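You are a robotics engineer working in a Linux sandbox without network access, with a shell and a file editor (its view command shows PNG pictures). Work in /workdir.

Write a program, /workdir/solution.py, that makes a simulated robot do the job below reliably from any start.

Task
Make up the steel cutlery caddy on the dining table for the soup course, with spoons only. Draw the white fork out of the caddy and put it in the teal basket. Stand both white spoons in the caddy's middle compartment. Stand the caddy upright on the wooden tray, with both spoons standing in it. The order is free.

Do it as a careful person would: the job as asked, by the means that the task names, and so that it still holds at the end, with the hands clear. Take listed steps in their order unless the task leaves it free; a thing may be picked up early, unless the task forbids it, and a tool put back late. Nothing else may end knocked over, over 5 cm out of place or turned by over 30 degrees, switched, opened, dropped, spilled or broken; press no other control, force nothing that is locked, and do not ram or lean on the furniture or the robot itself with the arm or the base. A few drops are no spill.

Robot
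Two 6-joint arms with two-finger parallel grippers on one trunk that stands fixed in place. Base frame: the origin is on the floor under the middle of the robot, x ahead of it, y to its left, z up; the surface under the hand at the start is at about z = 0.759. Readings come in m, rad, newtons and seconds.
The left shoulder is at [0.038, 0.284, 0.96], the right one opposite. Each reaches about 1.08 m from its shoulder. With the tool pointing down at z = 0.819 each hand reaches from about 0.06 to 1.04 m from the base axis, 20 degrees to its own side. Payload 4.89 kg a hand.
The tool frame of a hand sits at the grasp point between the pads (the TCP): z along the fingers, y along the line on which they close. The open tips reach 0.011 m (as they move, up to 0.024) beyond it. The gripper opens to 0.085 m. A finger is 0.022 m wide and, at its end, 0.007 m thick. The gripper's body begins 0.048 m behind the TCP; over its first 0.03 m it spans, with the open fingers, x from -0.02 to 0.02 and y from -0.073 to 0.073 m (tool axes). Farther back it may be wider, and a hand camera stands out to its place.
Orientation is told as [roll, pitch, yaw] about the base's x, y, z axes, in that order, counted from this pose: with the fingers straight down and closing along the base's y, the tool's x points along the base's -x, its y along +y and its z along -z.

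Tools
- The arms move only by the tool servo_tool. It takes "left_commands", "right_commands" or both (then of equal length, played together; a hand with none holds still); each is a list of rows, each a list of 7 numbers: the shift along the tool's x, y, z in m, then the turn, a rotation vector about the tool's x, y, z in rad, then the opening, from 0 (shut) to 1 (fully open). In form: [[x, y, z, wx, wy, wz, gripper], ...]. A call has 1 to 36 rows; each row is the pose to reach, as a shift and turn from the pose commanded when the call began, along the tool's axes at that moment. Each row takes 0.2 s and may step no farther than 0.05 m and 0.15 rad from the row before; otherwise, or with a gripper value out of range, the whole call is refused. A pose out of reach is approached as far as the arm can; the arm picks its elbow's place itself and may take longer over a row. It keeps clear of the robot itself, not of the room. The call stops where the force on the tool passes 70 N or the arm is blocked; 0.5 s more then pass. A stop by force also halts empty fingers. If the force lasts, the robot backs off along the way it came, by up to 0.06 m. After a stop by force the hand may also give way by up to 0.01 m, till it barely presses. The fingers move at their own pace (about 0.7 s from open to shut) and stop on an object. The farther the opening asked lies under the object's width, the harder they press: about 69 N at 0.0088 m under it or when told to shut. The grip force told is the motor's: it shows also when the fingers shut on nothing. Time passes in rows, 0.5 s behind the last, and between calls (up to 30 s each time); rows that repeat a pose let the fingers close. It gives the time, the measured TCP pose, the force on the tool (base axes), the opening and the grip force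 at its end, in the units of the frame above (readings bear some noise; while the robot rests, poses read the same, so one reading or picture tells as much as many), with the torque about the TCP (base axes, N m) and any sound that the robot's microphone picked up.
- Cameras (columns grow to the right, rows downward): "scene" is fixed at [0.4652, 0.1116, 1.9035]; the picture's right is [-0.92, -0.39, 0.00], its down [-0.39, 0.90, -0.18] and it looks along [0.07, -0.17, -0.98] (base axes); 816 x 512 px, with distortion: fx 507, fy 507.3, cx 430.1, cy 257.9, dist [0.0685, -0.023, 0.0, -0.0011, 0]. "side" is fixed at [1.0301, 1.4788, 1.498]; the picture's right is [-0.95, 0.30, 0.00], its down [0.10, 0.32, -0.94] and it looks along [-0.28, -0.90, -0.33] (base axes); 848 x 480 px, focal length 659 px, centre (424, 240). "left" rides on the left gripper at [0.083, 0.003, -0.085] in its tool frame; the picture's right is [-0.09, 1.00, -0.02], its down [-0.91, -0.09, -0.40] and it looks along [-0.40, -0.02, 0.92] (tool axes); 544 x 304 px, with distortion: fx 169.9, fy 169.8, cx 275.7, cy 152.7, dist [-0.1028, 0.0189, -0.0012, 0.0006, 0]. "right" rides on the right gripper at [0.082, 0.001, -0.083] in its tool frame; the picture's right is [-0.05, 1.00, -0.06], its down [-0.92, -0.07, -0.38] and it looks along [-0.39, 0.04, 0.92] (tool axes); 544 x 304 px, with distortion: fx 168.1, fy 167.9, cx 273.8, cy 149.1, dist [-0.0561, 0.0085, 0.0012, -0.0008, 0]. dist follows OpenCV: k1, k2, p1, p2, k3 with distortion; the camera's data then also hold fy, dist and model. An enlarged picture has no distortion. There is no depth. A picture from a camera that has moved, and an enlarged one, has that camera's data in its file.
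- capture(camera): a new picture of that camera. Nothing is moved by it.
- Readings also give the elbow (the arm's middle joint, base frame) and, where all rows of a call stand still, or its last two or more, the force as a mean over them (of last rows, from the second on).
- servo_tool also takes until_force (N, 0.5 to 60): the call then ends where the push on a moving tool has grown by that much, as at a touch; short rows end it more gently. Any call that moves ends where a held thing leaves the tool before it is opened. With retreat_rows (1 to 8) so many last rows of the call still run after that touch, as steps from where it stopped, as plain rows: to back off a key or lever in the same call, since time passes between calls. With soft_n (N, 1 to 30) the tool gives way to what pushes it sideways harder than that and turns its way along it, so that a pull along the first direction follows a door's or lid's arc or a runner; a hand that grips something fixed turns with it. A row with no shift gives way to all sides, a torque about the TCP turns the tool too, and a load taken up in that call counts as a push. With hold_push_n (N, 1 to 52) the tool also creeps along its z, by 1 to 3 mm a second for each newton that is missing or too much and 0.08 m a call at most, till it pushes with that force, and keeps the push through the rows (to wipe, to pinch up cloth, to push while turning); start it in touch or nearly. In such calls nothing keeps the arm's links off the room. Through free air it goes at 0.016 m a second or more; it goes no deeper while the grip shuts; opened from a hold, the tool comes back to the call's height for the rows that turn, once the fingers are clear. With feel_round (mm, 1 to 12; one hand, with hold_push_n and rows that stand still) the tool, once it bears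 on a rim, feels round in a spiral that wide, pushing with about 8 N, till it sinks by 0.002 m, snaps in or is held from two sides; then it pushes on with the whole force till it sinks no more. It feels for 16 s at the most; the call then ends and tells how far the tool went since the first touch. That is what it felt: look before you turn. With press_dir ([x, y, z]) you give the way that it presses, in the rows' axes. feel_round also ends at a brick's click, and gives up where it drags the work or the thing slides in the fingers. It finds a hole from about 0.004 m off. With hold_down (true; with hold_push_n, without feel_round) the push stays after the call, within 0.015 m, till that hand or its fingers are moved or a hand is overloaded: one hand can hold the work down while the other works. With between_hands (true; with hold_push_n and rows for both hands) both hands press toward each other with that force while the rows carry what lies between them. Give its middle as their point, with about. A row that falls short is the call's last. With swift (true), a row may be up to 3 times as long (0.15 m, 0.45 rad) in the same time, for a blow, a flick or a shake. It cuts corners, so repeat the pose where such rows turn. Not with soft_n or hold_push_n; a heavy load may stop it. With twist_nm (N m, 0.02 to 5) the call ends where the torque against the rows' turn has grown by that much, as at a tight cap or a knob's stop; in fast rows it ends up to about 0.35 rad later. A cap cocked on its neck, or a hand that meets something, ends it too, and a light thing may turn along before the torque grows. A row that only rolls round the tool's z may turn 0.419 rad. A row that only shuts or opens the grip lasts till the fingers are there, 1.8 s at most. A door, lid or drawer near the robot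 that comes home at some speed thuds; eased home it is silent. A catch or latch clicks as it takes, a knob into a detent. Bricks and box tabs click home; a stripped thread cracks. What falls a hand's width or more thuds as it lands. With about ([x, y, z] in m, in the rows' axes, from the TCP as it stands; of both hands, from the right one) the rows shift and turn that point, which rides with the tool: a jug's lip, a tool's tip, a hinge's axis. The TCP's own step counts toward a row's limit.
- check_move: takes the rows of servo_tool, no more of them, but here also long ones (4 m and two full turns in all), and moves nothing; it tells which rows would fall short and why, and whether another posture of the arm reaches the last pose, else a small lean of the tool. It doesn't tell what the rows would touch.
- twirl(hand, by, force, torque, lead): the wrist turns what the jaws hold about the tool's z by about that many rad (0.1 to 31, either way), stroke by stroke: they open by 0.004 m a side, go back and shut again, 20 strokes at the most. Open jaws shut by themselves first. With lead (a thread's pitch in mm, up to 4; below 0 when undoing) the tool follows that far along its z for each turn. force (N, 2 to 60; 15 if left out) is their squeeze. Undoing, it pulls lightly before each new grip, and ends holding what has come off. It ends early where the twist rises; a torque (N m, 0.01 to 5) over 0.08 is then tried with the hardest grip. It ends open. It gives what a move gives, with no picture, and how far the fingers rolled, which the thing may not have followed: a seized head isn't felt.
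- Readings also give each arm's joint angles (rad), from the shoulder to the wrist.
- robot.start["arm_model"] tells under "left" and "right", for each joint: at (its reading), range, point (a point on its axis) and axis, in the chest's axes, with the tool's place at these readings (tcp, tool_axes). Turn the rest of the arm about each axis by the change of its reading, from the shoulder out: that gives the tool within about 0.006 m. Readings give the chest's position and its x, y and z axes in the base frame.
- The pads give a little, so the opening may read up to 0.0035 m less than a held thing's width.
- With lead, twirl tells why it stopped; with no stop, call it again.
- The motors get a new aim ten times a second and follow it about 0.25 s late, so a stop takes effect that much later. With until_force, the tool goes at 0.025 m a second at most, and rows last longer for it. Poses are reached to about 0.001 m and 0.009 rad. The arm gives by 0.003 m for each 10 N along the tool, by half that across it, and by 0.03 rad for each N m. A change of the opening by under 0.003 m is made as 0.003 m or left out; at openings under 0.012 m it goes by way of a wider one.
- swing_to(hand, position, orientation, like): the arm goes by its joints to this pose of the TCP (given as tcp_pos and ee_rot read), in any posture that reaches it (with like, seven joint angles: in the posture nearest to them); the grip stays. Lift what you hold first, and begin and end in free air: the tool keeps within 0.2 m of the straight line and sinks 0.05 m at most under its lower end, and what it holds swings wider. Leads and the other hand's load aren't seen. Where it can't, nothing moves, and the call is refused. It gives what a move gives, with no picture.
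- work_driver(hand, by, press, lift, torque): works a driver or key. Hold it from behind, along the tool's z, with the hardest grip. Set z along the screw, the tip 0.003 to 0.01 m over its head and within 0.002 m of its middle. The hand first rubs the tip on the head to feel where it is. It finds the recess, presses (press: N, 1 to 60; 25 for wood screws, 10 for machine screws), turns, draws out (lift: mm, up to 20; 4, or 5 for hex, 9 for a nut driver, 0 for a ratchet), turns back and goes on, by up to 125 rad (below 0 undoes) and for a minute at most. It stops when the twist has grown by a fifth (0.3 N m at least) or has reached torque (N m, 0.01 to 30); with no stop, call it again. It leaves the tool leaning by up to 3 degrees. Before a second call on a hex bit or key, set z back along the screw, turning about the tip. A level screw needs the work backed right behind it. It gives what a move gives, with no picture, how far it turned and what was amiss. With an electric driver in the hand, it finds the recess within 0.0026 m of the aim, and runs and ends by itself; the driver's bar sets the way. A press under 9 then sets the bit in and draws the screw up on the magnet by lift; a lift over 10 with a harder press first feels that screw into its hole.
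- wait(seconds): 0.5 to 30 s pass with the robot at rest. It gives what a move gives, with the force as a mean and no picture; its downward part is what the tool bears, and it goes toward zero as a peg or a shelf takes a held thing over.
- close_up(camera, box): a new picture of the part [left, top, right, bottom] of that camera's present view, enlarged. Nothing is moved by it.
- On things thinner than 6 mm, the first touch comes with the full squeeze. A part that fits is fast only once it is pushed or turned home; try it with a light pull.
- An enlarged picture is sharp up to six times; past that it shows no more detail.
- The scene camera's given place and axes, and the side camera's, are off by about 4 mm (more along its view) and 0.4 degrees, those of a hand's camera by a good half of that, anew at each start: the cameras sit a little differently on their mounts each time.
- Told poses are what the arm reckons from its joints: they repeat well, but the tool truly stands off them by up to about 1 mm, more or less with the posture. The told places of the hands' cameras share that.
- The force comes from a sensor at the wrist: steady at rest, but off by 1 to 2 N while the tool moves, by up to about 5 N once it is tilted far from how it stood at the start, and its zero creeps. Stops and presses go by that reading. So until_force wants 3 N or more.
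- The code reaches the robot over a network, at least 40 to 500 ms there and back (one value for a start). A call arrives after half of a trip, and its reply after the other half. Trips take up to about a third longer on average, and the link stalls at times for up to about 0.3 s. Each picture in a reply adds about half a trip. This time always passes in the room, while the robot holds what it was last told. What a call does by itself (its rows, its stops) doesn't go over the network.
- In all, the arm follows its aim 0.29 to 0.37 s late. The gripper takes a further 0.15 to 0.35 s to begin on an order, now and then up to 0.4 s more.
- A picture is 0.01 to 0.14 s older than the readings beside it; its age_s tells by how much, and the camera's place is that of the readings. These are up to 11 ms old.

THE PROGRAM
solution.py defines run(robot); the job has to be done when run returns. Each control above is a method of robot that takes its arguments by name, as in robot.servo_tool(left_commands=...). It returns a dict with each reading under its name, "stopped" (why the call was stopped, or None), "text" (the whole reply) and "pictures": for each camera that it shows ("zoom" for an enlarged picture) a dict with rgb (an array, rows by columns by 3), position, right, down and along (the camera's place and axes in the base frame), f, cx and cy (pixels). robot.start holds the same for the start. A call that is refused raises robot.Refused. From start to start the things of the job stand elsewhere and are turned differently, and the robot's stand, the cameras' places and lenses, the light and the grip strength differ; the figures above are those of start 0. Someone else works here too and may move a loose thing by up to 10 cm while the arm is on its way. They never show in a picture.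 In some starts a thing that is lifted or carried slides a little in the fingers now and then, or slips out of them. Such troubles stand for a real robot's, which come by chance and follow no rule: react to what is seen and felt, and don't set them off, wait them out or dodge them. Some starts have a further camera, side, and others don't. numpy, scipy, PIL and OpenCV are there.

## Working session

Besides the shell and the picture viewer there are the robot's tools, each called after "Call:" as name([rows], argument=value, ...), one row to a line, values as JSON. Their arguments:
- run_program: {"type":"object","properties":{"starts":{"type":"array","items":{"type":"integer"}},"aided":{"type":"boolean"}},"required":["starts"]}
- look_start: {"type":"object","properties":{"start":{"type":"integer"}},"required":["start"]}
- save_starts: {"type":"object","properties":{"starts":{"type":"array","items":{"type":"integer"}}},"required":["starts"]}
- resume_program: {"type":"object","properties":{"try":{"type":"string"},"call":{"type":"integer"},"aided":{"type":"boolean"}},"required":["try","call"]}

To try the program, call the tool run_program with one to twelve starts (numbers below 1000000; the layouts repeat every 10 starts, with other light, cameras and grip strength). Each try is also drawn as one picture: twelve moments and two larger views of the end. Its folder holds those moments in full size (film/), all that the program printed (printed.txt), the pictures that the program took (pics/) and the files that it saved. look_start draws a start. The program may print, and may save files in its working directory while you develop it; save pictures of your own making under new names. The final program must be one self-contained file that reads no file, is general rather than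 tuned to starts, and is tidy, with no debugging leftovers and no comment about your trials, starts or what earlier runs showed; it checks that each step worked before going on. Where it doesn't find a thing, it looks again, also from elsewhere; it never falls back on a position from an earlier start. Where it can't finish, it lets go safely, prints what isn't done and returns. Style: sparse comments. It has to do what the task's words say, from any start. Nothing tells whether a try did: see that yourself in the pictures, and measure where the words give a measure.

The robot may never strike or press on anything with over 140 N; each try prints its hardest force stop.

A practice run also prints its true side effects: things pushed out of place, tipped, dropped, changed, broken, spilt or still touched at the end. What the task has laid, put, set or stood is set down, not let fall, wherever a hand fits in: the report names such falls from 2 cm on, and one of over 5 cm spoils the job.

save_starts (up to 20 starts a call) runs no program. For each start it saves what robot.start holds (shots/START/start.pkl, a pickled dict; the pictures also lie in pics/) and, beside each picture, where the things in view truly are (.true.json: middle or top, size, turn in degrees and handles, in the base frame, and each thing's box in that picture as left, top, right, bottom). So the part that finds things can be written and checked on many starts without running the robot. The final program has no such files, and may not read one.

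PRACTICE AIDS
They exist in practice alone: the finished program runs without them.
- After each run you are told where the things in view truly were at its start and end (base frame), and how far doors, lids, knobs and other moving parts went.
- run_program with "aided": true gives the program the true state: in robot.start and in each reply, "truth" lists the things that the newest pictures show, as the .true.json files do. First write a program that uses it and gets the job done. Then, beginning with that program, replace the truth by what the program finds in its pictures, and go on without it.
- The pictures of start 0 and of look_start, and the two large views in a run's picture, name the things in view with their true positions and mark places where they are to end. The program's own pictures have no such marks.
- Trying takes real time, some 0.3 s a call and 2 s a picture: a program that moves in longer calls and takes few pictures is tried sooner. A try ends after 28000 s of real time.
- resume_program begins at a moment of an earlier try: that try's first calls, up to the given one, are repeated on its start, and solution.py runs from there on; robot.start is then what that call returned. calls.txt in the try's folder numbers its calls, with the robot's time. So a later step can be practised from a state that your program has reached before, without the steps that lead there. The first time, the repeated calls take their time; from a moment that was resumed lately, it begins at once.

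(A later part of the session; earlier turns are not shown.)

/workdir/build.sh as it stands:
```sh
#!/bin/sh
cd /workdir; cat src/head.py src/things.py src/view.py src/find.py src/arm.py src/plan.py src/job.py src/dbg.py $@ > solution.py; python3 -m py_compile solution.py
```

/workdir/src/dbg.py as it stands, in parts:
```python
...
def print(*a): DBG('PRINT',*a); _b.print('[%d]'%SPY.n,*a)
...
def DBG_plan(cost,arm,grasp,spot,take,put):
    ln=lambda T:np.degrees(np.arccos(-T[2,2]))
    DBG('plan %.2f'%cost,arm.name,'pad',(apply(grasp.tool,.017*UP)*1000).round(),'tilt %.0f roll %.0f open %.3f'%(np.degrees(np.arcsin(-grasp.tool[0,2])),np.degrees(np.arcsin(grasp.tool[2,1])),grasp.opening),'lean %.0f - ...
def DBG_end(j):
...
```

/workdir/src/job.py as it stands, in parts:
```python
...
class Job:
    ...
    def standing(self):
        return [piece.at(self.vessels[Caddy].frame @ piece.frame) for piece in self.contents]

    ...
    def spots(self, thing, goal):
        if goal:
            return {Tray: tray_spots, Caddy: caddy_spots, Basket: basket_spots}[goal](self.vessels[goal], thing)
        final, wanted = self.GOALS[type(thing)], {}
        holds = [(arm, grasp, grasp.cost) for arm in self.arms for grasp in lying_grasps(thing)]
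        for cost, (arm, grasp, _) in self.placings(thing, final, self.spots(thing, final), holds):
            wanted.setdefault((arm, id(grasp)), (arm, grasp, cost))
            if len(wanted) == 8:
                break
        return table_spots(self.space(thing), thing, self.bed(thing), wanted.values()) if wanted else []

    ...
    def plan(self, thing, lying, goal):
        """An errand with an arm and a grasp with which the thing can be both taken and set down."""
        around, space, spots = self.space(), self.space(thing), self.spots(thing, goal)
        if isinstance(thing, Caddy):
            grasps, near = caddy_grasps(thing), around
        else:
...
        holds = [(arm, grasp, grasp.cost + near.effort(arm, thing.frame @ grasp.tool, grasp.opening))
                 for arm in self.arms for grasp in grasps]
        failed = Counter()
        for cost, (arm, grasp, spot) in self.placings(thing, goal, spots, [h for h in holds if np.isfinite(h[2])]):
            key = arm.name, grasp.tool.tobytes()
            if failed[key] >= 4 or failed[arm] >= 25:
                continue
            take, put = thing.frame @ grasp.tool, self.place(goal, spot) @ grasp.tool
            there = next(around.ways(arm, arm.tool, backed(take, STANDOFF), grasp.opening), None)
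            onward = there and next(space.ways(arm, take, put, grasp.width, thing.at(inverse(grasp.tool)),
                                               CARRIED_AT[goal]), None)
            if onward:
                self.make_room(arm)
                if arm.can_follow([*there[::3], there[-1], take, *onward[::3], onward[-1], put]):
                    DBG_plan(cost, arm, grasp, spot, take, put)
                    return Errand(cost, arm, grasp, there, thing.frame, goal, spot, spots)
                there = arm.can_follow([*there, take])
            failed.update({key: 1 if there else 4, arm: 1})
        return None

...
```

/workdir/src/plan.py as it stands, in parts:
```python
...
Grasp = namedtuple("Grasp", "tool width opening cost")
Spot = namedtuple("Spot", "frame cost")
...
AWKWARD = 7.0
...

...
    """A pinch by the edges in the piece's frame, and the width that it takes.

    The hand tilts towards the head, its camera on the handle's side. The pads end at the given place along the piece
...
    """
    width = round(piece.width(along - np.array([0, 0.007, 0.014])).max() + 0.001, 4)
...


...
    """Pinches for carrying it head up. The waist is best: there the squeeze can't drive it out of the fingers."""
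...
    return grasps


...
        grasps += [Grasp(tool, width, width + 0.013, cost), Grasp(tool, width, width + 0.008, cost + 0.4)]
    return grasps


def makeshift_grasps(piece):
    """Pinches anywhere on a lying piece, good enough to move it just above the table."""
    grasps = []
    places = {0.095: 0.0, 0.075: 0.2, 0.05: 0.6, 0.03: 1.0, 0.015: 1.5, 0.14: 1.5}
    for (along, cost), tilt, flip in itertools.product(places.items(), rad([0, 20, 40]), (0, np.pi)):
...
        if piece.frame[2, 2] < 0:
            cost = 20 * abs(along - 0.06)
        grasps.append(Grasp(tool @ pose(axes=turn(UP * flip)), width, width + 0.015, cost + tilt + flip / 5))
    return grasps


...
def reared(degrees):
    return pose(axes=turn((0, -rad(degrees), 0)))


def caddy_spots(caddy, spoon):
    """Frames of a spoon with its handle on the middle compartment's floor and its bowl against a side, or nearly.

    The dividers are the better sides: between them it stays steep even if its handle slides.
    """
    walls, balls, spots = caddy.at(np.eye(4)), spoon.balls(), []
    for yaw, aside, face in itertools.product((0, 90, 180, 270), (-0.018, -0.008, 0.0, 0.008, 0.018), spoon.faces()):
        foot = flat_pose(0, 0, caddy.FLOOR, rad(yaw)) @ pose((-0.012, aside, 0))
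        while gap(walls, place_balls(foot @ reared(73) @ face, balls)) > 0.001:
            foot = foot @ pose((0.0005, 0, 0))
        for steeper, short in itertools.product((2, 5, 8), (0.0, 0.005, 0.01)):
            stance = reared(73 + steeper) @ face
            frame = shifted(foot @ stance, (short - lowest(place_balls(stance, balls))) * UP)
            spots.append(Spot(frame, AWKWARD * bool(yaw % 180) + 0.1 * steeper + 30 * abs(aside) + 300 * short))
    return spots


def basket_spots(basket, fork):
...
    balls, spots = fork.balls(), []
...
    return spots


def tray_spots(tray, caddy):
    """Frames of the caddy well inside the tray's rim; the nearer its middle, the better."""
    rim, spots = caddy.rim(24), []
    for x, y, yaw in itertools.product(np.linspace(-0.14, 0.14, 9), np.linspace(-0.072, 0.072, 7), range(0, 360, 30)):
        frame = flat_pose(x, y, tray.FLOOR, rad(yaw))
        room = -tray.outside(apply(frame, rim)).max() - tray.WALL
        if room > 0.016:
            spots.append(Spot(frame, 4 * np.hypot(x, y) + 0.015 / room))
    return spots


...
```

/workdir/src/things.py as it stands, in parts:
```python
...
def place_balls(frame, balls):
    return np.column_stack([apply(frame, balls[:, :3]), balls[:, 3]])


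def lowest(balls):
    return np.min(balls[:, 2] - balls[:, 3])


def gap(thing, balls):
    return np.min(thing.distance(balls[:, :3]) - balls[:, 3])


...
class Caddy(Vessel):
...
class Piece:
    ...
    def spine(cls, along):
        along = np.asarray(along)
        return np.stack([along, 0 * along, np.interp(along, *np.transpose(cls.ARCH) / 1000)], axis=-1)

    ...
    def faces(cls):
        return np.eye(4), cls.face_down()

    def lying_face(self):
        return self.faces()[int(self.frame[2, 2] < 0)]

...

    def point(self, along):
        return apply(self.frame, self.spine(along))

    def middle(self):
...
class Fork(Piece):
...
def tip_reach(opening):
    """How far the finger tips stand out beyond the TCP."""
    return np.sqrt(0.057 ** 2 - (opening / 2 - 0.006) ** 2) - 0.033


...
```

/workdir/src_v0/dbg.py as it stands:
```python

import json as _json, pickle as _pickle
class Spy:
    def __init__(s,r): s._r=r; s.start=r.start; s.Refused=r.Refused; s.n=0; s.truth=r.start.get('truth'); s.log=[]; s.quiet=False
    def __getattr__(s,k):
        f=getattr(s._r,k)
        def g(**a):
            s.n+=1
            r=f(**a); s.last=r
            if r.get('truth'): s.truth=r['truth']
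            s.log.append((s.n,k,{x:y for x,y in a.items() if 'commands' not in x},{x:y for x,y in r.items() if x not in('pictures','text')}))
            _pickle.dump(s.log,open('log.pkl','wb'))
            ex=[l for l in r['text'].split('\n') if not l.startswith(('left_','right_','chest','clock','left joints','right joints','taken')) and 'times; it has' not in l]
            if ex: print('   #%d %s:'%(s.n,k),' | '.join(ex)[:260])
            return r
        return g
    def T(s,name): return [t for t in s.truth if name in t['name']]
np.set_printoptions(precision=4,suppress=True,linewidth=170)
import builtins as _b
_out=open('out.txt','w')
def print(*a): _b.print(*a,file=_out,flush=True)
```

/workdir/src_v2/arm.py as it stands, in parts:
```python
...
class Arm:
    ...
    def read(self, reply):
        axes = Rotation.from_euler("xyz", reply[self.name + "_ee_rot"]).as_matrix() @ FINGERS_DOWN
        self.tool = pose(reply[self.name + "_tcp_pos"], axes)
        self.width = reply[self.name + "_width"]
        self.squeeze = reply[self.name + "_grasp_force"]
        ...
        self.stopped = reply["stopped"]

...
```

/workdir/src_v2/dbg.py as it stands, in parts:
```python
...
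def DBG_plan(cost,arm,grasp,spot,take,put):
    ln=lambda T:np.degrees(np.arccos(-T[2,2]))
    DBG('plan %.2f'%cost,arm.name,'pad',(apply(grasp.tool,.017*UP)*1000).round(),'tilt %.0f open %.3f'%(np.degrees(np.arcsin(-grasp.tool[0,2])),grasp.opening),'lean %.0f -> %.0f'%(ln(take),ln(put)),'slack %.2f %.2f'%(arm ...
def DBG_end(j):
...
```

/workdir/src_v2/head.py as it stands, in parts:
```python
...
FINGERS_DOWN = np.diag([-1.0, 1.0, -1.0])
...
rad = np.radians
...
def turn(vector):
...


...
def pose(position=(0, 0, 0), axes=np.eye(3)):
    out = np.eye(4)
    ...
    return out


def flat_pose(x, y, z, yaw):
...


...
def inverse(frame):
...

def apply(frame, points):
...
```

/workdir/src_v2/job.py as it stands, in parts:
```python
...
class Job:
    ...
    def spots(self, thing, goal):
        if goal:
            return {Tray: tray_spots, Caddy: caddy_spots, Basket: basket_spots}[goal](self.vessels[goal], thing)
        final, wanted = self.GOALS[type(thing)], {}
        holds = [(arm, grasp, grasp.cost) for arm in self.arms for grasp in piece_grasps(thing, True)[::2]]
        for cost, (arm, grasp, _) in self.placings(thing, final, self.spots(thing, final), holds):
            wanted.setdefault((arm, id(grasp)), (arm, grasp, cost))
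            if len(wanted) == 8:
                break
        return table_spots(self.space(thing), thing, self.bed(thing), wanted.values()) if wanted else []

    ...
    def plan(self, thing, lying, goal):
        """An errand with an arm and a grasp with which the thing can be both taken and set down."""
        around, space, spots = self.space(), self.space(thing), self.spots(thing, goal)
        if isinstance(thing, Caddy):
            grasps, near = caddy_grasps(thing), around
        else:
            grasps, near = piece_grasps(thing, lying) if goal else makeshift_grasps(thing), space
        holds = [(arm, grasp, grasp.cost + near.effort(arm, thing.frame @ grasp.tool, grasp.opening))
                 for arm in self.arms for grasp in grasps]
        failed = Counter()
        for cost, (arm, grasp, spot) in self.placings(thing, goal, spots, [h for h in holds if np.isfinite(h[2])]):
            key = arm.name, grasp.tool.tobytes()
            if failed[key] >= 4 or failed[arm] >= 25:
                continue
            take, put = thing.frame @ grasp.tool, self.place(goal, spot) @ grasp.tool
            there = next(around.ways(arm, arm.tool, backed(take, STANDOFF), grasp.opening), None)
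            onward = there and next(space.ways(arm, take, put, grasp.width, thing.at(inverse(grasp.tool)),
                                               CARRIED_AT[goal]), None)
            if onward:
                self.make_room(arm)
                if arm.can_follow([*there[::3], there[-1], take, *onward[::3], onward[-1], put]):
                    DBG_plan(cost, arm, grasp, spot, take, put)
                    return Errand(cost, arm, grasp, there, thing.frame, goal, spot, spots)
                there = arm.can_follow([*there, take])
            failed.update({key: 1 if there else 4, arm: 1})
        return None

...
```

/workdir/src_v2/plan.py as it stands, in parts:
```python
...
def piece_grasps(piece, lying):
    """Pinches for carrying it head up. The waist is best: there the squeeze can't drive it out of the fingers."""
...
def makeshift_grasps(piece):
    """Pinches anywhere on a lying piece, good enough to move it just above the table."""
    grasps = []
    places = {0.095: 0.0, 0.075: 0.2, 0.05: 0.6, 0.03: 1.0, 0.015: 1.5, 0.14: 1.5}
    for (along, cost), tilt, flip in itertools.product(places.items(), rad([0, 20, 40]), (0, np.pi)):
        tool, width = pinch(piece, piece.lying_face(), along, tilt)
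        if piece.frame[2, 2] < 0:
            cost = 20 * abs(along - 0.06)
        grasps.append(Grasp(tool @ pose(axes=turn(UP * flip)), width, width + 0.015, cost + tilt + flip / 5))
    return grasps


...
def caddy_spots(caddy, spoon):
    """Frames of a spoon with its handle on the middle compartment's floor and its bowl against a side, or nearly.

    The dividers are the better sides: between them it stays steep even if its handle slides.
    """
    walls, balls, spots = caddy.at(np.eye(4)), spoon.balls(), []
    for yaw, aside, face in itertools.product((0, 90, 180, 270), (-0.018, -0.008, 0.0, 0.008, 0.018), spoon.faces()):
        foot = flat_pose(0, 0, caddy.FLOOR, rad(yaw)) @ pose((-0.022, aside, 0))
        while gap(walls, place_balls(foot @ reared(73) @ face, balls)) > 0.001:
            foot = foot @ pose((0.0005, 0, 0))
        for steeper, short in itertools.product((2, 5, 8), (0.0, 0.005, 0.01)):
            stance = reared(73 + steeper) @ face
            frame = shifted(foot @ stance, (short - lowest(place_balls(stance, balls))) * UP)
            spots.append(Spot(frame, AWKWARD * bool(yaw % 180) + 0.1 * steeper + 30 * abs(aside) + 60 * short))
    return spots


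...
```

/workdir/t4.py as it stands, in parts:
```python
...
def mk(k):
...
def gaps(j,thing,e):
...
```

```bash
cd /workdir && cat t4.py t4all.sh util.py t10.py show.sh sp.py; ls runs | tail -30
```

```text
from util import *
import time,sys
for m in ('arm','plan','job'): exec(open(f'src/{m}.py').read())
src=open('src/dbg.py').read(); exec(src[src.index('def DBG_plan'):src.index('def DBG_end')])
class Fake:
    Refused=ValueError
    def __init__(s,k): s.start=pickle.load(open(f'shots/{k}/start.pkl','rb'))
    def check_move(s,**k): return {'text':''}
def mk(k):
    T=true_things(runlog(runs('006')[k])[0][3]['truth'])
    j=Job(Fake(k)); j.level=T['caddy'].frame[2,3]; j.vessels={Tray:T['tray'],Basket:T['basket'],Caddy:T['caddy']}
    for a in j.arms: a.tool=a.parking()
    for s in T['spoon']: s.frame=j.bed(s)
    return j,T
def gaps(j,thing,e):
    if not e: return
    sp=j.space(thing); g=e.grasp
    print('     gaps take',(sp.gaps(e.arm.balls(thing.frame@g.tool,g.opening))*1000).round(0),'put',(sp.gaps(e.arm.balls(j.place(e.goal,e.spot)@g.tool,g.width+RELEASE))*1000).round(0))
    return e
if __name__=='__main__':
  for k in map(int,sys.argv[1:]):
    j,T=mk(k); print('== layout',k); t0=time.time(); C=T['caddy']
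    j.contents=[T['fork'].at(inverse(C.frame)@T['fork'].frame)]
    gaps(j,T['fork'],j.plan(T['fork'],False,Basket)) or print('FORK FAIL'); j.contents=[]
    for s in T['spoon'][::-1 if os.environ.get('REV') else 1]:
        p=gaps(j,s,j.plan(s,True,Caddy))
        if not p or p.cost>AWKWARD:
            r=j.plan(s,True,None); print('   relocate',r is not None)
            if r: s=Spoon(r.spot.frame); p=gaps(j,s,j.plan(s,True,Caddy))
        if not p: print('SPOON FAIL'); continue
        f=p.spot.frame; el=np.degrees(np.arcsin(f[2,0])); f=f@reared((73-el)*np.sign(f[2,2])); f[2,3]=0.0095
        j.contents.append(Spoon(f))
    j.plan(C,False,Tray) or print('CADDY FAIL'); print('%.0fs'%(time.time()-t0))
#!/bin/sh
export OMP_NUM_THREADS=1
python3 t4.py 0 1 2 3 4 > /tmp/t4_a.txt 2>&1 &
python3 t4.py 5 6 7 8 9 > /tmp/t4_b.txt 2>&1; wait
cat /tmp/t4_a.txt /tmp/t4_b.txt | sed -E 's/ +/ /g; s/\. /\ /g; s/\.\]/]/g'
import json,pickle,cv2,numpy as np,glob,os
from mont import *
from truth import truth
exec(open('src/head.py').read())
np.set_printoptions(precision=4,suppress=True,linewidth=170)
def loadpic(path):
    p=json.load(open(path[:-4]+'.json'))
    p={k:(np.array(v) if isinstance(v,list) else v) for k,v in p.items()}
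    p['rgb']=cv2.imread(path)[:,:,::-1].copy(); return p
def runpic(run,n): return loadpic(glob.glob(f'runs/{run}*/pics/{n:03d}_*.png')[0])
def runlog(run):
    old=glob.glob(f'runs/{run}*/log.pkl')
    if old: return pickle.load(open(old[0],'rb'))
    f=open(sorted(glob.glob(f'runs/{run}*/log.pk'),key=len)[0],'rb'); out=[]
    while True:
        try: out.append(pickle.load(f))
        except EOFError: return out
def toolat(log,n,h):
    r=[l[3] for l in log if l[0]<=n and h+'_tcp_pos' in l[3]][-1]
    return pose(r[h+'_tcp_pos'],Rotation.from_euler('xyz',r[h+'_ee_rot']).as_matrix()@FINGERS_DOWN)
def proj(p,P):
    d=np.asarray(P)-p['position']; z=d@p['along']
    return np.stack([p['cx']+p['f']*(d@p['right'])/z,p['cy']+p['f']*(d@p['down'])/z],-1)
def rect(p,o,a,b,ra,rb,res,grid=0.01):
    A,B=np.meshgrid(np.arange(*ra,res),np.arange(*rb,res))
    uv=proj(p,o+A[...,None]*a+B[...,None]*b).astype(np.float32)
    im=bright(cv2.remap(p['rgb'][:,:,::-1],uv[...,0],uv[...,1],cv2.INTER_LINEAR),0.5)
    if grid:
        for i in range(int(np.ceil(ra[0]/grid)),int(ra[1]/grid)+1):
            for j in range(int(np.ceil(rb[0]/grid)),int(rb[1]/grid)+1):
                cv2.circle(im,(int(round((i*grid-ra[0])/res)),int(round((j*grid-rb[0])/res))),2 if i==0 and j==0 else 1,(0,0,255) if i%5==0 or j%5==0 else (0,255,255),-1)
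    return im
def picfiles(run):
    fs=[f for f in sorted(glob.glob(f'runs/{run}*/pics/*.png')) if not os.path.basename(f).startswith('000')]
    ns=[l[0] for l in runlog(run) if l[1] in('close_up','capture')]
    return dict(zip(ns,fs[len(fs)-len(ns):]))
def runpic(run,n): return loadpic(picfiles(run)[n])
def tpose(t): return pose(t.get('centre',t.get('top')),turn(UP*rad(t['yaw']))@turn([0,-rad(t.get('tilt',0)),0]))
def inhand(run):
    log=runlog(run)
    for n,k,a,r in log:
        if 'left_tcp_pos' not in r: continue
        for h in ('left','right'):
            if r[h+'_grasp_force']<3: continue
            T=toolat(log,n,h)
            ts=[t for t in r['truth'] if 'centre' in t and 'basket' not in t['name'] and (('cutlery' in t['name'])==(r[h+'_grasp_force']>42))]
            t=min(ts,key=lambda t:np.linalg.norm(t['centre']-T[:3,3]))
            if np.linalg.norm(t['centre']-T[:3,3])>0.12: continue
            X=inverse(T)@tpose(t)
            print(n,r['clock'],h,t['name'],(X[:3,3]*1000).round(0),'pitch %.0f yaw %.0f'%(np.degrees(np.arctan2(-X[0,0],-X[2,0])),np.degrees(np.arcsin(X[1,0]))),r[h+'_width'],r[h+'_grasp_force'])
def tagged(run):
    f=picfiles(run); out={}
    for l in open(glob.glob(f'runs/{run}*/out.txt')[0]):
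        if l.startswith('pic '):
            _,n,t=l.split()[:3]; out.setdefault(t,[]).append((int(n),f[int(n)]))
    return out
def runs(p): return sorted(os.path.basename(d) for d in glob.glob(f'runs/{p}*'))
DBG=print
for _m in ('things','view','find'): exec(open(f'src/{_m}.py').read())
def V(f): return View.of(loadpic(f))
def draw(view,things,crop=None):
    im=bright(view.rgb[:,:,::-1].clip(0,255)).copy()
    for t in things:
        P=apply(t.frame,t.outline(view.eye)[0] if isinstance(t,Vessel) else t.outline()[0])
        for p in view.project(P): cv2.circle(im,(int(p[0]*16),int(p[1]*16)),14,(0,0,255),-1,cv2.LINE_AA,4)
    return im
def true_things(tr):
    out={'spoon':[]}; zt=None
    for t in tr:
        F=tpose(t); n=t['name']
        if n=='cutlery caddy': F[2,3]=(t['foot_top_z'][0]+t['centre'][2]-0.0625)/2; out['caddy']=Caddy(F)
        if n=='slotted basket': F[2,3]=(t['foot_top_z'][0]+t['centre'][2]-0.0575)/2; out['basket']=Basket(F)
        if n=='tray': F[2,3]-=0.009; out['tray']=Tray(F,(t['size'][0]+0.032,t['size'][1]+0.032,0.042))
        if n=='plastic spoon': out['spoon'].append(Spoon(F@pose((-0.0785,0,-0.0056))))
        if n=='plastic fork': out['fork']=Fork(F@pose((-0.082,0,-0.0058)))
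    return out
def verr(a,b):
    if a is None: return 'NONE'
    return '%s %.1fdeg sz%s'%(((a.frame[:3,3]-b.frame[:3,3])*1000).round(1),np.degrees(wrap(2*(yaw_of(a.frame)-yaw_of(b.frame)))/2),((a.size-b.size)[:2]*1000).round(1))
def perr(a,b):
    R=b.frame[:3,:3]
    return '%s m%.2f head%s foot%s'%(a.NAME,a.match,((a.point(0.13)-b.point(0.13))@R*1000).round(0),((a.point(0.)-b.point(0.))@R*1000).round(0))
class FakeCam(Cameras):
    def __init__(s,run,files,name='scene'): s.data={name:loadpic(glob.glob(f'runs/{run}*/pics/000_{name}.png')[0])}; s.files=list(files)
    def part(s,*a): return V(s.files.pop(0))
from t4 import *
B=Basket(np.eye(4)); f=Fork(np.eye(4)); fb=f.balls()
def cfg(dy,yaw,slope,roll,tilt,bite,along=0.1,endgap=0.005):
    fr=flat_pose(0,0,0,rad(yaw))@reared(slope)@pose(axes=turn((rad(roll),0,0)))
    b=place_balls(fr,fb); lo=(b[:,:3]-b[:,3:]).min(0); hi=(b[:,:3]+b[:,3:]).max(0)
    fr=shifted(fr,(-0.0975+endgap-lo[0],dy-(lo[1]+hi[1])/2,B.FLOOR-lo[2]))
    tool,w=pinch(f,np.eye(4),along,rad(tilt),bite)
    hb=place_balls(fr@tool,hand_balls(0.014))
    return 1000*np.array([apply(fr,(0.085,0,0.006))[2]-0.01, gap(B,hb), gap(B,place_balls(fr,fb))])
for tilt in (30,36,42,48):
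  for yaw,roll in ((30,20),(33,15),(33,20),(33,25),(36,15),(36,20),(36,25)):
    print(tilt,yaw,roll,' '.join('%2.0f:%2.0f/%.0f(%+d)'%(*cfg(dy,yaw,s,roll,tilt,0.007),dy*1000) for s in (8,11,14,17,20) for dy in [max((-0.006,-0.003,0,0.003,0.006),key=lambda dy:min(cfg(dy,yaw,s,roll,tilt,0.007)[1:]))]))
j,T=mk(2); C=T['caddy']; F=T['fork']
for bite in (0.005,0.007,0.009):
  for tilt in (30,36,42,48):
    row=[]
    for roll in (-12,-8,-4,0,4,8,12):
        tool,w=pinch(f,np.eye(4),0.1,rad(tilt),bite); P=pose(f.spine(0.095))
        tool=P@pose(axes=turn((rad(roll),0,0)))@inverse(P)@tool
        row.append('%2.0f/%2.0f'%tuple(1000*gap(C,place_balls(F.frame@tool,hand_balls(o))) for o in (0.0175,0.0225)))
    print(bite,tilt,'  '.join(row))
#!/bin/sh
grep -v -E "${2:-survey tray|survey basket|survey caddy|track |caddy share|calibrate}" runs/$1/out.txt | sed -E 's/ +/ /g; s/(\.[0-9]{4})[0-9]+/\1/g; s/np.float64//g; s/\. /\ /g; s/\.\]/]/g' | cut -c1-${3:-200}
from util import *
import sys
for run in sys.argv[1:]:
    last=None; print(run)
    for n,k,a,r in runlog(run):
        if k!='servo_tool' or 'truth' not in r: continue
        c=[t for t in r['truth'] if t['name']=='cutlery caddy']
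        if not c: continue
        s=[t['tilt'] for t in r['truth'] if t['name']=='plastic spoon' and np.linalg.norm(np.array(t['centre'])-c[0]['centre'])<0.05]
        key=(tuple(s),c[0]['tilt'],r['left_grasp_force']>5,r['right_grasp_force']>5)
        if key!=last and s: print(' ',n,r['clock'],s,'caddy',c[0]['centre'],c[0]['tilt'],c[0]['foot_top_z'],'w',r['left_width'],r['right_width'])
        last=key
010_start35
010_start36
010_start37
010_start38
010_start39
011_start39
012_start39
013_start31
013_start33
013_start34
013_start37
013_start38
013_start39
013_start41
013_start51
013_start61
013_start71
013_start81
013_start91
014_start27
015_start30
015_start31
015_start32
015_start33
015_start34
015_start35
015_start36
015_start37
015_start38
015_start39
```

```bash
cd /workdir && cp -r src src_v2 && python3 - <<'EOF'
import re
p='src/plan.py'; s=open(p).read()
a=s.index('def pinch('); b=s.index('def makeshift_grasps')
s=s[:a]+'''def pinch(piece, face, along, tilt, bite, roll=0.0):
    """A pinch by the edges in the piece's frame, and the width that it takes.

    The hand tilts towards the head, its camera on the handle's side. The pads end at the given place along the piece
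    and reach past it by the bite.
    """
    width = round(piece.width(along - np.array([0, 0.007, 0.014])).max() + 0.001, 4)
    axes = turn((roll, 0, 0)) @ turn((0, tilt, 0)) @ FINGERS_DOWN
    pad_end = axes @ (-0.011, 0, tip_reach(width) - bite / np.cos(tilt))
    return inverse(face) @ pose(apply(face, piece.spine(along)) - pad_end, axes), width


def lying_grasps(piece):
    """Pinches for carrying it head up. The waist is best: there the squeeze can't drive it out of the fingers."""
    grasps, places = [], {0.1: 0.0, 0.095: 0.1, 0.14: 2 * AWKWARD}
    for (along, cost), tilt in itertools.product(places.items(), rad(np.arange(0, 61, 6))):
        room = piece.room_under(along)
        for bite in {room, min(room, 0.007)}:
            tool, width = pinch(piece, piece.lying_face(), along, tilt, bite)
            grasps.append(Grasp(tool, width, width + 0.013, cost + 100 * (room - bite)))
    return grasps


def standing_grasps(piece):
    grasps, places = [], {0.095: 0.0, 0.1: 0.1, 0.14: 2 * AWKWARD, 0.155: 3 * AWKWARD}
    for (along, cost), face, tilt, bite, roll in itertools.product(
            places.items(), piece.faces(), rad(np.arange(24, 73, 6)), (0.01, 0.007, 0.005), rad([0, 6, -6])):
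        tool, width = pinch(piece, face, along, tilt, bite, roll)
        cost += 0.00003 / bite ** 2 + 2 * abs(roll)
        grasps += [Grasp(tool, width, width + 0.013, cost), Grasp(tool, width, width + 0.008, cost + 0.4)]
    return grasps


'''+s[b:]
s=s.replace("tool, width = pinch(piece, piece.lying_face(), along, tilt)\n","tool, width = pinch(piece, piece.lying_face(), along, tilt, piece.room_under(along))\n")
s=s.replace("pose((-0.022, aside, 0))","pose((-0.012, aside, 0))").replace("30 * abs(aside) + 60 * short","30 * abs(aside) + 300 * short")
a=s.index('def basket_spots('); b=s.index('def tray_spots')
s=s[:a]+'''def basket_spots(basket, fork):
    """Frames of a fork with its handle on the basket's floor; the flatter, the better. Askew, the hand gets deeper."""
    balls, spots = fork.balls(), []
    lies = [(0, 0, 0.0)] + [(side * 34, side * roll, side * y) for side in (1, -1) for roll in (14, 20, 26)
                            for y in (-0.003, 0.001, 0.005)]
    for (yaw, roll, y), slope, face in itertools.product(lies, range(8, 30, 3), fork.faces()):
        frame = flat_pose(0, 0, 0, rad(yaw)) @ reared(slope) @ pose(axes=turn((rad(roll), 0, 0))) @ face
        points = place_balls(frame, balls)
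        low, high = points.min(axis=0), points.max(axis=0)
        frame[:3, 3] += (0.013 - basket.size[0] / 2 - low[0], y - (low[1] + high[1]) / 2, basket.FLOOR - lowest(points))
        spots += [Spot(flat_pose(0, 0, 0, end) @ frame, 0.3 * (slope - 17)) for end in (0, np.pi)]
    return spots


'''+s[b:]
open(p,'w').write(s)
p='src/things.py'; s=open(p).read()
s=s.replace('''    def point(self, along):
        return apply(self.frame, self.spine(along))
''','''    def room_under(self, along):
        return apply(self.lying_face(), self.spine(along))[2]

    def point(self, along):
        return apply(self.frame, self.spine(along))
''')
open(p,'w').write(s)
p='src/job.py'; s=open(p).read()
s=s.replace("for grasp in piece_grasps(thing, True)[::2]]","for grasp in lying_grasps(thing)]")
s=s.replace("grasps, near = piece_grasps(thing, lying) if goal else makeshift_grasps(thing), space","grasps, near = (standing_grasps if not lying else lying_grasps if goal else makeshift_grasps)(thing), space")
open(p,'w').write(s)
p='src/dbg.py'; s=open(p).read()
s=s.replace("'tilt %.0f open %.3f'%(np.degrees(np.arcsin(-grasp.tool[0,2])),grasp.opening)","'tilt %.0f roll %.0f open %.3f'%(np.degrees(np.arcsin(-grasp.tool[0,2])),np.degrees(np.arcsin(grasp.tool[2,1])),grasp.opening)")
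open(p,'w').write(s)
EOF
./t4all.sh
```

```text
== layout 0
plan 3.74 right pad [92 1 16] tilt 42 roll -6 open 0.022 lean 25 -> 33 slack 0.79 0.43 spot [91 47 5] yaw -146 elev 14 face 1
 gaps take [126 142 1] put [221 3 215]
plan 1.93 left pad [90 0 16] tilt 54 roll 0 open 0.023 lean 54 -> 24 slack 0.80 0.97 spot [ 4 0 10] yaw 0 elev 78 face 1
 gaps take [354 34 184] put [114 249 7]
plan 4.04 left pad [88 0 16] tilt 60 roll 0 open 0.023 lean 60 -> 15 slack 0.25 1.02 spot [-4 -8 10] yaw 180 elev 75 face 1
 gaps take [282 207 146 189] put [114 168 3 12]
plan 2.25 left pad [ 0 -43 100] tilt -0 roll 0 open 0.018 lean 0 -> 0 slack 0.88 0.48 spot [0 0 9] yaw 180 elev 0 face 1
8s
== layout 1
plan 2.85 right pad [90 1 14] tilt 42 roll -6 open 0.018 lean 27 -> 33 slack 0.61 0.89 spot [-91 -47 5] yaw 34 elev 14 face 1
 gaps take [166 156 3] put [264 3 146]
plan 2.02 right pad [90 0 16] tilt 54 roll 0 open 0.023 lean 54 -> 24 slack 0.36 0.72 spot [-4 0 10] yaw 180 elev 78 face 1
 gaps take [369 393 255] put [121 140 7]
plan 6.45 right pad [88 0 16] tilt 60 roll 0 open 0.023 lean 60 -> 21 slack 0.25 0.72 spot [ -4 -18 10] yaw 180 elev 81 face 1
 gaps take [133 390 161 201] put [127 156 1 4]
plan 3.37 left pad [ -4 -43 101] tilt 15 roll 0 open 0.018 lean 15 -> 15 slack 0.37 0.48 spot [-70 0 9] yaw -90 elev 0 face 1
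6s
== layout 2
plan 2.59 right pad [92 1 15] tilt 36 roll -6 open 0.022 lean 33 -> 31 slack 1.06 0.29 spot [-91 44 4] yaw -34 elev 11 face 1
 gaps take [ 73 252 2] put [492 3 266]
plan 2.06 left pad [90 0 16] tilt 54 roll 0 open 0.023 lean 54 -> 24 slack 0.82 0.63 spot [ 4 0 10] yaw 0 elev 78 face 1
 gaps take [257 97 73] put [119 199 7]
plan 6.65 left pad [90 0 15] tilt 48 roll 0 open 0.023 lean 48 -> 33 slack 0.46 0.77 spot [ 4 -18 15] yaw 0 elev 81 face 1
 gaps take [367 20 201 305] put [132 154 2 6]
plan 3.16 right pad [ 8 43 102] tilt -30 roll 0 open 0.018 lean 30 -> 30 slack 0.99 0.22 spot [35 0 9] yaw 120 elev 0 face 1
6s
== layout 3
plan 2.86 left pad [92 1 15] tilt 36 roll -6 open 0.018 lean 31 -> 31 slack 1.02 0.92 spot [-91 -43 5] yaw 34 elev 11 face 1
 gaps take [183 428 2] put [200 3 274]
plan 2.60 left pad [86 0 13] tilt 54 roll 0 open 0.023 lean 54 -> 24 slack 0.30 0.87 spot [-4 0 10] yaw 180 elev 78 face 1
 gaps take [166 8 214] put [166 404 4]
plan 6.39 left pad [88 0 16] tilt 60 roll 0 open 0.023 lean 60 -> 21 slack 0.44 0.87 spot [ -4 -18 10] yaw 180 elev 81 face 1
 gaps take [300 56 236 328] put [185 424 1 4]
plan 2.32 right pad [ -4 43 101] tilt 15 roll 0 open 0.018 lean 15 -> 15 slack 0.64 0.41 spot [0 0 9] yaw 0 elev 0 face 1
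6s
== layout 4
plan 2.86 right pad [92 1 15] tilt 36 roll -6 open 0.022 lean 33 -> 31 slack 0.67 0.48 spot [91 43 5] yaw -146 elev 11 face 1
 gaps take [97 19 2] put [256 3 109]
plan 2.14 left pad [90 0 15] tilt 48 roll 0 open 0.023 lean 48 -> 30 slack 0.81 1.14 spot [ 4 0 10] yaw 0 elev 78 face 1
 gaps take [202 23 56] put [106 102 5]
plan 4.03 left pad [88 0 16] tilt 60 roll 0 open 0.023 lean 60 -> 15 slack 0.24 0.45 spot [-4 -8 10] yaw 180 elev 75 face 1
 gaps take [282 342 268 368] put [113 82 3 12]
plan 2.67 right pad [ 0 -43 100] tilt -0 roll 0 open 0.018 lean 0 -> 0 slack 0.96 0.40 spot [ 0 -48 9] yaw 0 elev 0 face 1
10s
== layout 5
plan 2.68 right pad [92 1 15] tilt 36 roll -6 open 0.022 lean 33 -> 31 slack 0.69 0.85 spot [-91 44 4] yaw -34 elev 11 face 1
 gaps take [220 50 2] put [206 3 56]
plan 2.14 right pad [90 0 16] tilt 54 roll 0 open 0.023 lean 54 -> 24 slack 0.67 0.63 spot [-4 0 10] yaw 180 elev 78 face 1
 gaps take [ 92 123 37] put [188 62 7]
plan 6.40 left pad [88 0 16] tilt 60 roll 0 open 0.023 lean 60 -> 21 slack 0.26 0.44 spot [ -4 -18 10] yaw 180 elev 81 face 1
 gaps take [483 519 405 444] put [203 77 1 4]
plan 2.91 right pad [ -8 43 102] tilt 30 roll 0 open 0.018 lean 30 -> 30 slack 0.53 0.33 spot [0 0 9] yaw 120 elev 0 face 1
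10s
== layout 6
plan 4.32 right pad [92 -1 16] tilt 42 roll 6 open 0.018 lean 25 -> 33 slack 0.80 0.59 spot [-91 -48 4] yaw 34 elev 14 face 1
 gaps take [133 204 1] put [402 3 106]
plan 2.38 left pad [90 0 15] tilt 48 roll 0 open 0.023 lean 48 -> 30 slack 0.60 0.85 spot [ 4 0 10] yaw 0 elev 78 face 1
 gaps take [114 45 34] put [183 74 5]
plan 4.04 left pad [88 0 16] tilt 60 roll 0 open 0.023 lean 60 -> 15 slack 0.64 0.51 spot [-4 8 10] yaw 180 elev 75 face 1
 gaps take [276 287 321 369] put [162 157 3 12]
plan 4.20 left pad [ 4 -43 101] tilt -15 roll 0 open 0.018 lean 15 -> 15 slack 0.61 0.35 spot [-105 -72 9] yaw 0 elev 0 face 1
4s
== layout 7
plan 2.61 right pad [92 1 15] tilt 36 roll -6 open 0.022 lean 33 -> 31 slack 1.05 0.84 spot [-91 -43 5] yaw 34 elev 11 face 1
 gaps take [75 79 2] put [235 3 85]
plan 6.05 left pad [90 0 13] tilt 24 roll 0 open 0.023 lean 24 -> 51 slack 0.69 0.55 spot [ 4 0 20] yaw 0 elev 75 face 1
 gaps take [104 170 18] put [126 70 1]
plan 4.07 left pad [88 0 16] tilt 60 roll 0 open 0.023 lean 60 -> 15 slack 0.65 0.13 spot [-4 -8 10] yaw 180 elev 75 face 1
 gaps take [329 51 108 213] put [132 106 3 12]
plan 2.33 left pad [ 0 -43 100] tilt -0 roll 0 open 0.018 lean 0 -> 0 slack 1.09 0.52 spot [0 0 9] yaw 180 elev 0 face 1
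12s
== layout 8
plan 2.63 left pad [92 1 15] tilt 36 roll -6 open 0.018 lean 33 -> 31 slack 0.54 0.81 spot [-91 -43 5] yaw 34 elev 11 face 1
 gaps take [167 103 2] put [366 3 158]
plan 2.37 right pad [90 0 15] tilt 42 roll 0 open 0.023 lean 42 -> 33 slack 0.63 0.29 spot [-4 0 10] yaw 180 elev 75 face 1
 gaps take [105 190 208] put [118 111 2]
plan 13.08 left pad [84 0 7] tilt -0 roll 0 open 0.024 lean 0 -> 0 slack 0.53 0.84 spot [370 -78 766] yaw 8 elev 0 face 1
 relocate True
plan 4.17 right pad [88 0 16] tilt 60 roll 0 open 0.023 lean 60 -> 15 slack 0.93 0.16 spot [ 4 8 10] yaw 0 elev 75 face 1
 gaps take [ 73 74 123 147] put [131 201 3 12]
plan 2.28 right pad [ 0 -43 100] tilt -0 roll 0 open 0.018 lean 0 -> 0 slack 0.69 0.65 spot [0 0 9] yaw 180 elev 0 face 1
11s
== layout 9
plan 2.84 right pad [90 1 14] tilt 42 roll -6 open 0.018 lean 27 -> 33 slack 0.85 0.95 spot [-91 48 4] yaw -34 elev 14 face 1
 gaps take [224 56 3] put [293 3 67]
plan 2.44 right pad [90 0 16] tilt 54 roll 0 open 0.023 lean 54 -> 24 slack 0.11 1.01 spot [-4 0 10] yaw 180 elev 78 face 1
 gaps take [202 167 366] put [261 48 7]
plan 20.34 left pad [84 0 7] tilt -0 roll 0 open 0.024 lean 0 -> 0 slack 0.87 0.30 spot [647 -9 751] yaw 176 elev 0 face 1
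 relocate True
plan 6.53 right pad [88 0 16] tilt 60 roll 0 open 0.023 lean 60 -> 21 slack 0.36 0.95 spot [-4 18 10] yaw 180 elev 81 face 1
 gaps take [106 87 237 306] put [278 54 1 4]
plan 2.99 left pad [28 8 97] tilt -0 roll 0 open 0.018 lean 30 -> 30 slack 0.55 1.14 spot [0 0 9] yaw 180 elev 0 face 1
9s
```

```bash
cd /workdir && ./show.sh 015_start38 | head -40
```

```text
[17 17s] contents [445, 362, 398] ['0.17', '0.00', '0.00', '0.23', '0.00', '0.00'] 0.6314
[17 17s] standing head[-60 -41 130] foot[-59 9 10] fork m0.63 [ 0.558 -0.428 0.895] tilt 67 up 0.40 err head[-4 -4 -1] foot[-4 -2 4] true tilt 69
[20 27s] plan 4.99 left pad [91 0 15] tilt 48 open 0.018 lean 19 -> 21 slack 0.25 0.96 spot [73 -0 4] yaw 180 elev 27 face 1
[23 33s] recheck fork m0.69 [ 0.561 -0.429 0.897] tilt 67 up 0.39 err head[-1 -1 -1] foot[-1 -1 3] true tilt 69
[26 38s] recheck fork m0.72 [ 0.561 -0.429 0.899] tilt 68 up 0.38 err head[ 0 -1 -1] foot[ 0 -1 3] true tilt 69
[27 42s] at grasp False [0.4583 0.4768 0.2896] [-0.6 1.4 0.4]
[28 44s] gripped 0.0093 18.5 0.0095 [0.4583 0.4768 0.3896] [-0.59 1.3 0.64]
[30 47s] servo_tool stopped in row 8 (left hand): the held thing left the tool; the commanded pose is now the measured one
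[30 47s] PRINT Looking again: the fork has slipped out of the fingers.
[43 62s] contents [869, 697, 688] ['0.26', '0.00', '0.00', '0.36', '0.00', '0.00'] 0.6694
[43 62s] standing head[-69 -31 115] foot[-39 40 10] fork m0.67 [ 0.548 -0.419 0.879] tilt 53 up 0.60 err head[-2 -3 -1] foot[-2 -4 -1] true tilt 53
[43 62s] PRINT No fork is found that a hand can take now.
[56 81s] contents [874, 696, 693] ['0.25', '0.00', '0.00', '0.36', '0.00', '0.00'] 0.6717
[56 81s] standing head[-70 -31 114] foot[-38 40 10] fork m0.67 [ 0.547 -0.42 0.878] tilt 52 up 0.61 err head[-3 -3 -2] foot[-3 -4 -0] true tilt 53
[56 81s] guesses [([0.54, 0.02], (0.91)), ([0.33, -0.02], (0.83))]
[59 93s] examined spoon m0.87 [0.59 0.025 0.776] tilt 0 up 1.00 err head[-2 2 -1] foot[-2 1 -1] true tilt 0
[62 96s] examined spoon m0.88 [0.591 0.025 0.776] tilt -0 up 1.00 err head[-1 2 -0] foot[-1 1 -0] true tilt 0
[63 96s] plan 2.53 right pad [83 0 13] tilt 42 open 0.022 lean 42 -> 33 slack 0.66 0.29 spot [ 4 0 15] yaw 0 elev 75 face 1
[66 104s] recheck spoon m0.87 [0.59 0.024 0.776] tilt -0 up 1.00 err head[-2 1 0] foot[-2 0 1] true tilt 0
[68 111s] recheck spoon m0.85 [0.591 0.024 0.777] tilt -0 up 1.00 err head[-1 0 0] foot[-1 0 1] true tilt 0
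[70 117s] servo_tool stopped in row 9 (right hand): the force on the tool changed by as much as was asked; the commanded pose now lies on the row's line, as far along as the tool got
[70 117s] at grasp True [ 1.4266 -0.2285 -0.8124] [-0.1 -2 -3 ]
[72 121s] gripped 0.0096 17.4 0.0092 [ 1.4266 -0.1285 -0.6124] [ 0.1 -2.26 -3.46]
[74 124s] servo_tool heard: thud | stopped in row 14 (right hand): the held thing left the tool; the commanded pose is now the measured one
[74 124s] PRINT Looking again: the spoon has slipped out of the fingers.
[87 138s] contents [879, 691, 691] ['0.26', '0.00', '0.00', '0.35', '0.00', '0.00'] 0.6614
[87 138s] standing head[-70 -31 114] foot[-38 40 10] fork m0.66 [ 0.547 -0.42 0.879] tilt 52 up 0.60 err head[-3 -3 -2] foot[-3 -4 -0] true tilt 53
[87 138s] guesses [([0.33, -0.02], (0.84)), ([0.8, 0.06], (0.83))]
[90 150s] examined spoon m0.82 [ 0.318 -0.067 0.775] tilt -0 up 1.00 err head[-1 -2 -1] foot[-1 -3 -1] true tilt 0
[93 153s] examined spoon m0.81 [ 0.318 -0.067 0.776] tilt -0 up 1.00 err head[-1 -2 -1] foot[-1 -3 0] true tilt 0
[94 153s] plan 4.53 right pad [83 0 12] tilt 30 open 0.022 lean 30 -> 45 slack 0.06 0.04 spot [-4 0 20] yaw 180 elev 75 face 1
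[96 159s] recheck spoon m0.86 [ 0.321 -0.067 0.776] tilt -0 up 1.00 err head[-2 0 -0] foot[-2 -1 1] true tilt 0
[98 166s] recheck spoon m0.86 [ 0.32 -0.069 0.776] tilt -1 up 1.00 err head[-0 -0 -0] foot[-0 -2 1] true tilt 0
[100 172s] servo_tool stopped in row 8 (right hand): the force on the tool changed by as much as was asked; the commanded pose now lies on the row's line, as far along as the tool got
[100 172s] at grasp True [-0.2199 -0.9355 -0.3369] [1.4 0.9 1 ]
[102 175s] gripped 0.0093 18.3 0.0092 [-0.3199 -0.7355 0.8631] [0.83 0.97 2.19]
[107 183s] in hand spoon m0.65 [ 0.585 -0.382 1.035] tilt 75 up 0.26 err head[-3 -1 3] foot[-3 1 -1] true tilt 73
[108 190s] lowered False -0.0001 [ 1 -1.6 -3.9]
[109 190s] gone? 0.12 caddy [ 0.615 -0.378 0.767] 9 err [2 1.6 0.5] 1.1deg
[110 192s] released 0.0128 0.014
```

```bash
cd /workdir && cat > t11.py <<'EOF'
from t4 import *
C0=Caddy(np.eye(4)); fb=Fork.balls()
def rest(rng,kind=Fork,comp=1):
    fb=kind.balls()
    while True:
        az=rng.uniform(-np.pi,np.pi); roll=rng.choice([0,np.pi])+rng.normal(0,0.25)
        foot=np.array([0.059*comp+rng.uniform(-.026,.026),rng.uniform(-.039,.039),0.0105])
        if rng.random()<0.7: az=np.arctan2(-foot[1],0.059*comp-foot[0])+rng.normal(0,0.2); foot[1]=np.sign(foot[1])*rng.uniform(0.033,0.039)
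        last=None
        for el in np.arange(88,40,-0.5):
            fr=flat_pose(*foot,az)@reared(el)@pose(axes=turn((roll,0,0)))
            if gap(C0,place_balls(fr,fb))<0:
                if last is not None: break
            else: last=fr
        if last is not None and el<72: return kind(last),el,az,roll
if __name__=='__main__':
  rng=np.random.default_rng(int(sys.argv[1]))
  for k in range(10):
    j,T=mk(k); C=T['caddy']; f,el,az,roll=rest(rng,comp=rng.choice([-1,1]))
    j.contents=[f]; F=j.standing()[0]; t0=time.time()
    print(k,'el %.0f az %.0f roll %.0f'%(el,np.degrees(az),np.degrees(roll)),(f.point(0)*1000).round(),(f.point(.13)*1000).round())
    gaps(j,F,j.plan(F,False,Basket)) or print('   FORK FAIL'); 
EOF
export OMP_NUM_THREADS=1; (python3 t11.py 0 > /tmp/a.txt 2>&1 & python3 t11.py 1 > /tmp/b.txt 2>&1; wait); cat /tmp/a.txt /tmp/b.txt | sed -E 's/ +/ /g; s/\. /\ /g; s/\.\]/]/g'
```

```text
0 el 66 az -158 roll 170 [76 33 10] [ 28 14 129]
plan 16.78 left pad [128 0 2] tilt 29 roll 0 open 0.033 lean 38 -> 21 slack 0.67 0.53 spot [-91 49 7] yaw -32 elev 19 face -1
 gaps take [120 119 2] put [242 3 119]
1 el 70 az 61 roll 5 [-54 -11 11] [-34 26 134]
 FORK FAIL
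2 el 70 az 145 roll 183 [ 67 -35 10] [ 31 -10 132]
plan 15.76 right pad [128 0 2] tilt 29 roll 0 open 0.038 lean 42 -> 21 slack 0.54 0.31 spot [-91 -49 7] yaw 32 elev 19 face -1
 gaps take [105 299 4] put [484 3 251]
3 el 58 az 68 roll 174 [-74 -36 10] [-47 29 119]
plan 7.65 left pad [93 1 -1] tilt 59 roll -6 open 0.018 lean 1 -> 37 slack 0.91 0.93 spot [-91 -45 7] yaw 31 elev 31 face -1
 gaps take [150 436 1] put [191 8 275]
4 el 58 az 75 roll 171 [-58 -37 10] [-40 30 120]
plan 23.70 right pad [129 1 -3] tilt 65 roll -6 open 0.033 lean 7 -> 34 slack 0.97 0.68 spot [91 45 7] yaw -147 elev 34 face -1
 gaps take [101 144 0] put [250 5 105]
5 el 63 az -106 roll 29 [-58 39 11] [-75 -15 128]
plan 19.20 right pad [130 1 9] tilt 24 roll -6 open 0.038 lean 42 -> 25 slack 0.58 0.75 spot [-91 42 4] yaw -34 elev 17 face 1
 gaps take [110 144 1] put [211 4 49]
6 el 70 az 152 roll -2 [62 -5 11] [ 26 13 135]
plan 4.96 right pad [87 0 17] tilt 48 roll 0 open 0.017 lean 23 -> 35 slack 0.21 0.58 spot [-91 -46 4] yaw 34 elev 17 face 1
 gaps take [114 219 2] put [404 3 108]
7 el 64 az -114 roll 174 [61 35 10] [ 39 -17 127]
plan 15.71 left pad [130 0 -1] tilt 29 roll 0 open 0.038 lean 36 -> 21 slack 0.94 0.96 spot [91 49 7] yaw -148 elev 19 face -1
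 gaps take [105 146 6] put [294 3 137]
8 el 65 az -47 roll 172 [-74 35 10] [-36 -5 127]
plan 8.91 right pad [88 1 1] tilt 59 roll -6 open 0.017 lean 7 -> 34 slack 0.40 0.40 spot [91 46 7] yaw -148 elev 31 face -1
 gaps take [ 73 241 0] put [333 6 143]
9 el 57 az 101 roll 3 [ 79 -34 11] [ 66 33 122]
plan 24.29 right pad [146 0 13] tilt 30 roll 0 open 0.037 lean 28 -> 13 slack 0.97 0.96 spot [-90 0 3] yaw 0 elev 17 face 1
 gaps take [285 64 5] put [328 3 58]
0 el 64 az 142 roll 185 [-37 -35 10] [-81 0 127]
plan 5.02 right pad [93 1 -0] tilt 53 roll -6 open 0.022 lean 13 -> 35 slack 1.12 0.43 spot [91 48 7] yaw -148 elev 25 face -1
 gaps take [ 91 197 2] put [223 5 219]
1 el 56 az 78 roll 1 [ 54 -36 12] [ 69 34 120]
plan 2.49 right pad [92 1 15] tilt 36 roll -6 open 0.022 lean 20 -> 31 slack 0.46 0.89 spot [-91 -43 5] yaw 34 elev 11 face 1
 gaps take [164 168 2] put [269 3 144]
2 el 60 az -99 roll 210 [-52 32 10] [-62 -34 122]
plan 26.02 left pad [148 0 -2] tilt 53 roll 0 open 0.037 lean 18 -> 28 slack 0.77 0.54 spot [92 -0 7] yaw 180 elev 25 face -1
 gaps take [200 209 1] put [497 4 281]
3 el 57 az -106 roll 182 [66 37 10] [ 47 -32 118]
plan 22.62 left pad [132 1 -5] tilt 65 roll -6 open 0.033 lean 9 -> 34 slack 1.15 0.43 spot [-91 44 7] yaw -31 elev 34 face -1
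 gaps take [213 422 1] put [204 8 243]
4 el 64 az -50 roll 181 [42 33 10] [ 79 -11 126]
plan 3.86 right pad [93 1 -0] tilt 47 roll -6 open 0.018 lean 18 -> 33 slack 0.67 0.43 spot [ 91 -49 8] yaw 148 elev 19 face -1
 gaps take [ 98 100 2] put [255 2 102]
5 el 59 az -111 roll 193 [77 27 10] [ 53 -36 121]
plan 4.16 right pad [93 1 -0] tilt 47 roll -6 open 0.018 lean 17 -> 33 slack 0.91 0.86 spot [-91 -49 7] yaw 33 elev 19 face -1
 gaps take [206 58 2] put [212 2 46]
6 el 62 az -81 roll 1 [-52 19 11] [-43 -38 128]
plan 17.50 left pad [130 1 9] tilt 24 roll -6 open 0.038 lean 39 -> 25 slack 1.09 0.78 spot [ 91 -42 4] yaw 146 elev 17 face 1
 gaps take [217 106 4] put [398 4 105]
7 el 58 az -71 roll 174 [46 32 10] [ 68 -34 120]
plan 24.92 left pad [148 0 -2] tilt 53 roll 0 open 0.037 lean 7 -> 28 slack 1.00 0.81 spot [92 -0 7] yaw 180 elev 25 face -1
 gaps take [100 140 4] put [331 4 197]
8 el 69 az -55 roll 180 [50 32 10] [ 78 -7 131]
plan 7.32 right pad [93 1 -0] tilt 53 roll -6 open 0.018 lean 17 -> 35 slack 0.31 0.44 spot [91 48 7] yaw -148 elev 25 face -1
 gaps take [157 182 0] put [327 5 140]
9 el 56 az -101 roll 12 [66 36 11] [ 51 -33 121]
plan 3.03 right pad [92 1 15] tilt 36 roll -6 open 0.018 lean 21 -> 31 slack 0.57 0.72 spot [ 91 -44 4] yaw 146 elev 11 face 1
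 gaps take [292 58 2] put [239 3 80]
```

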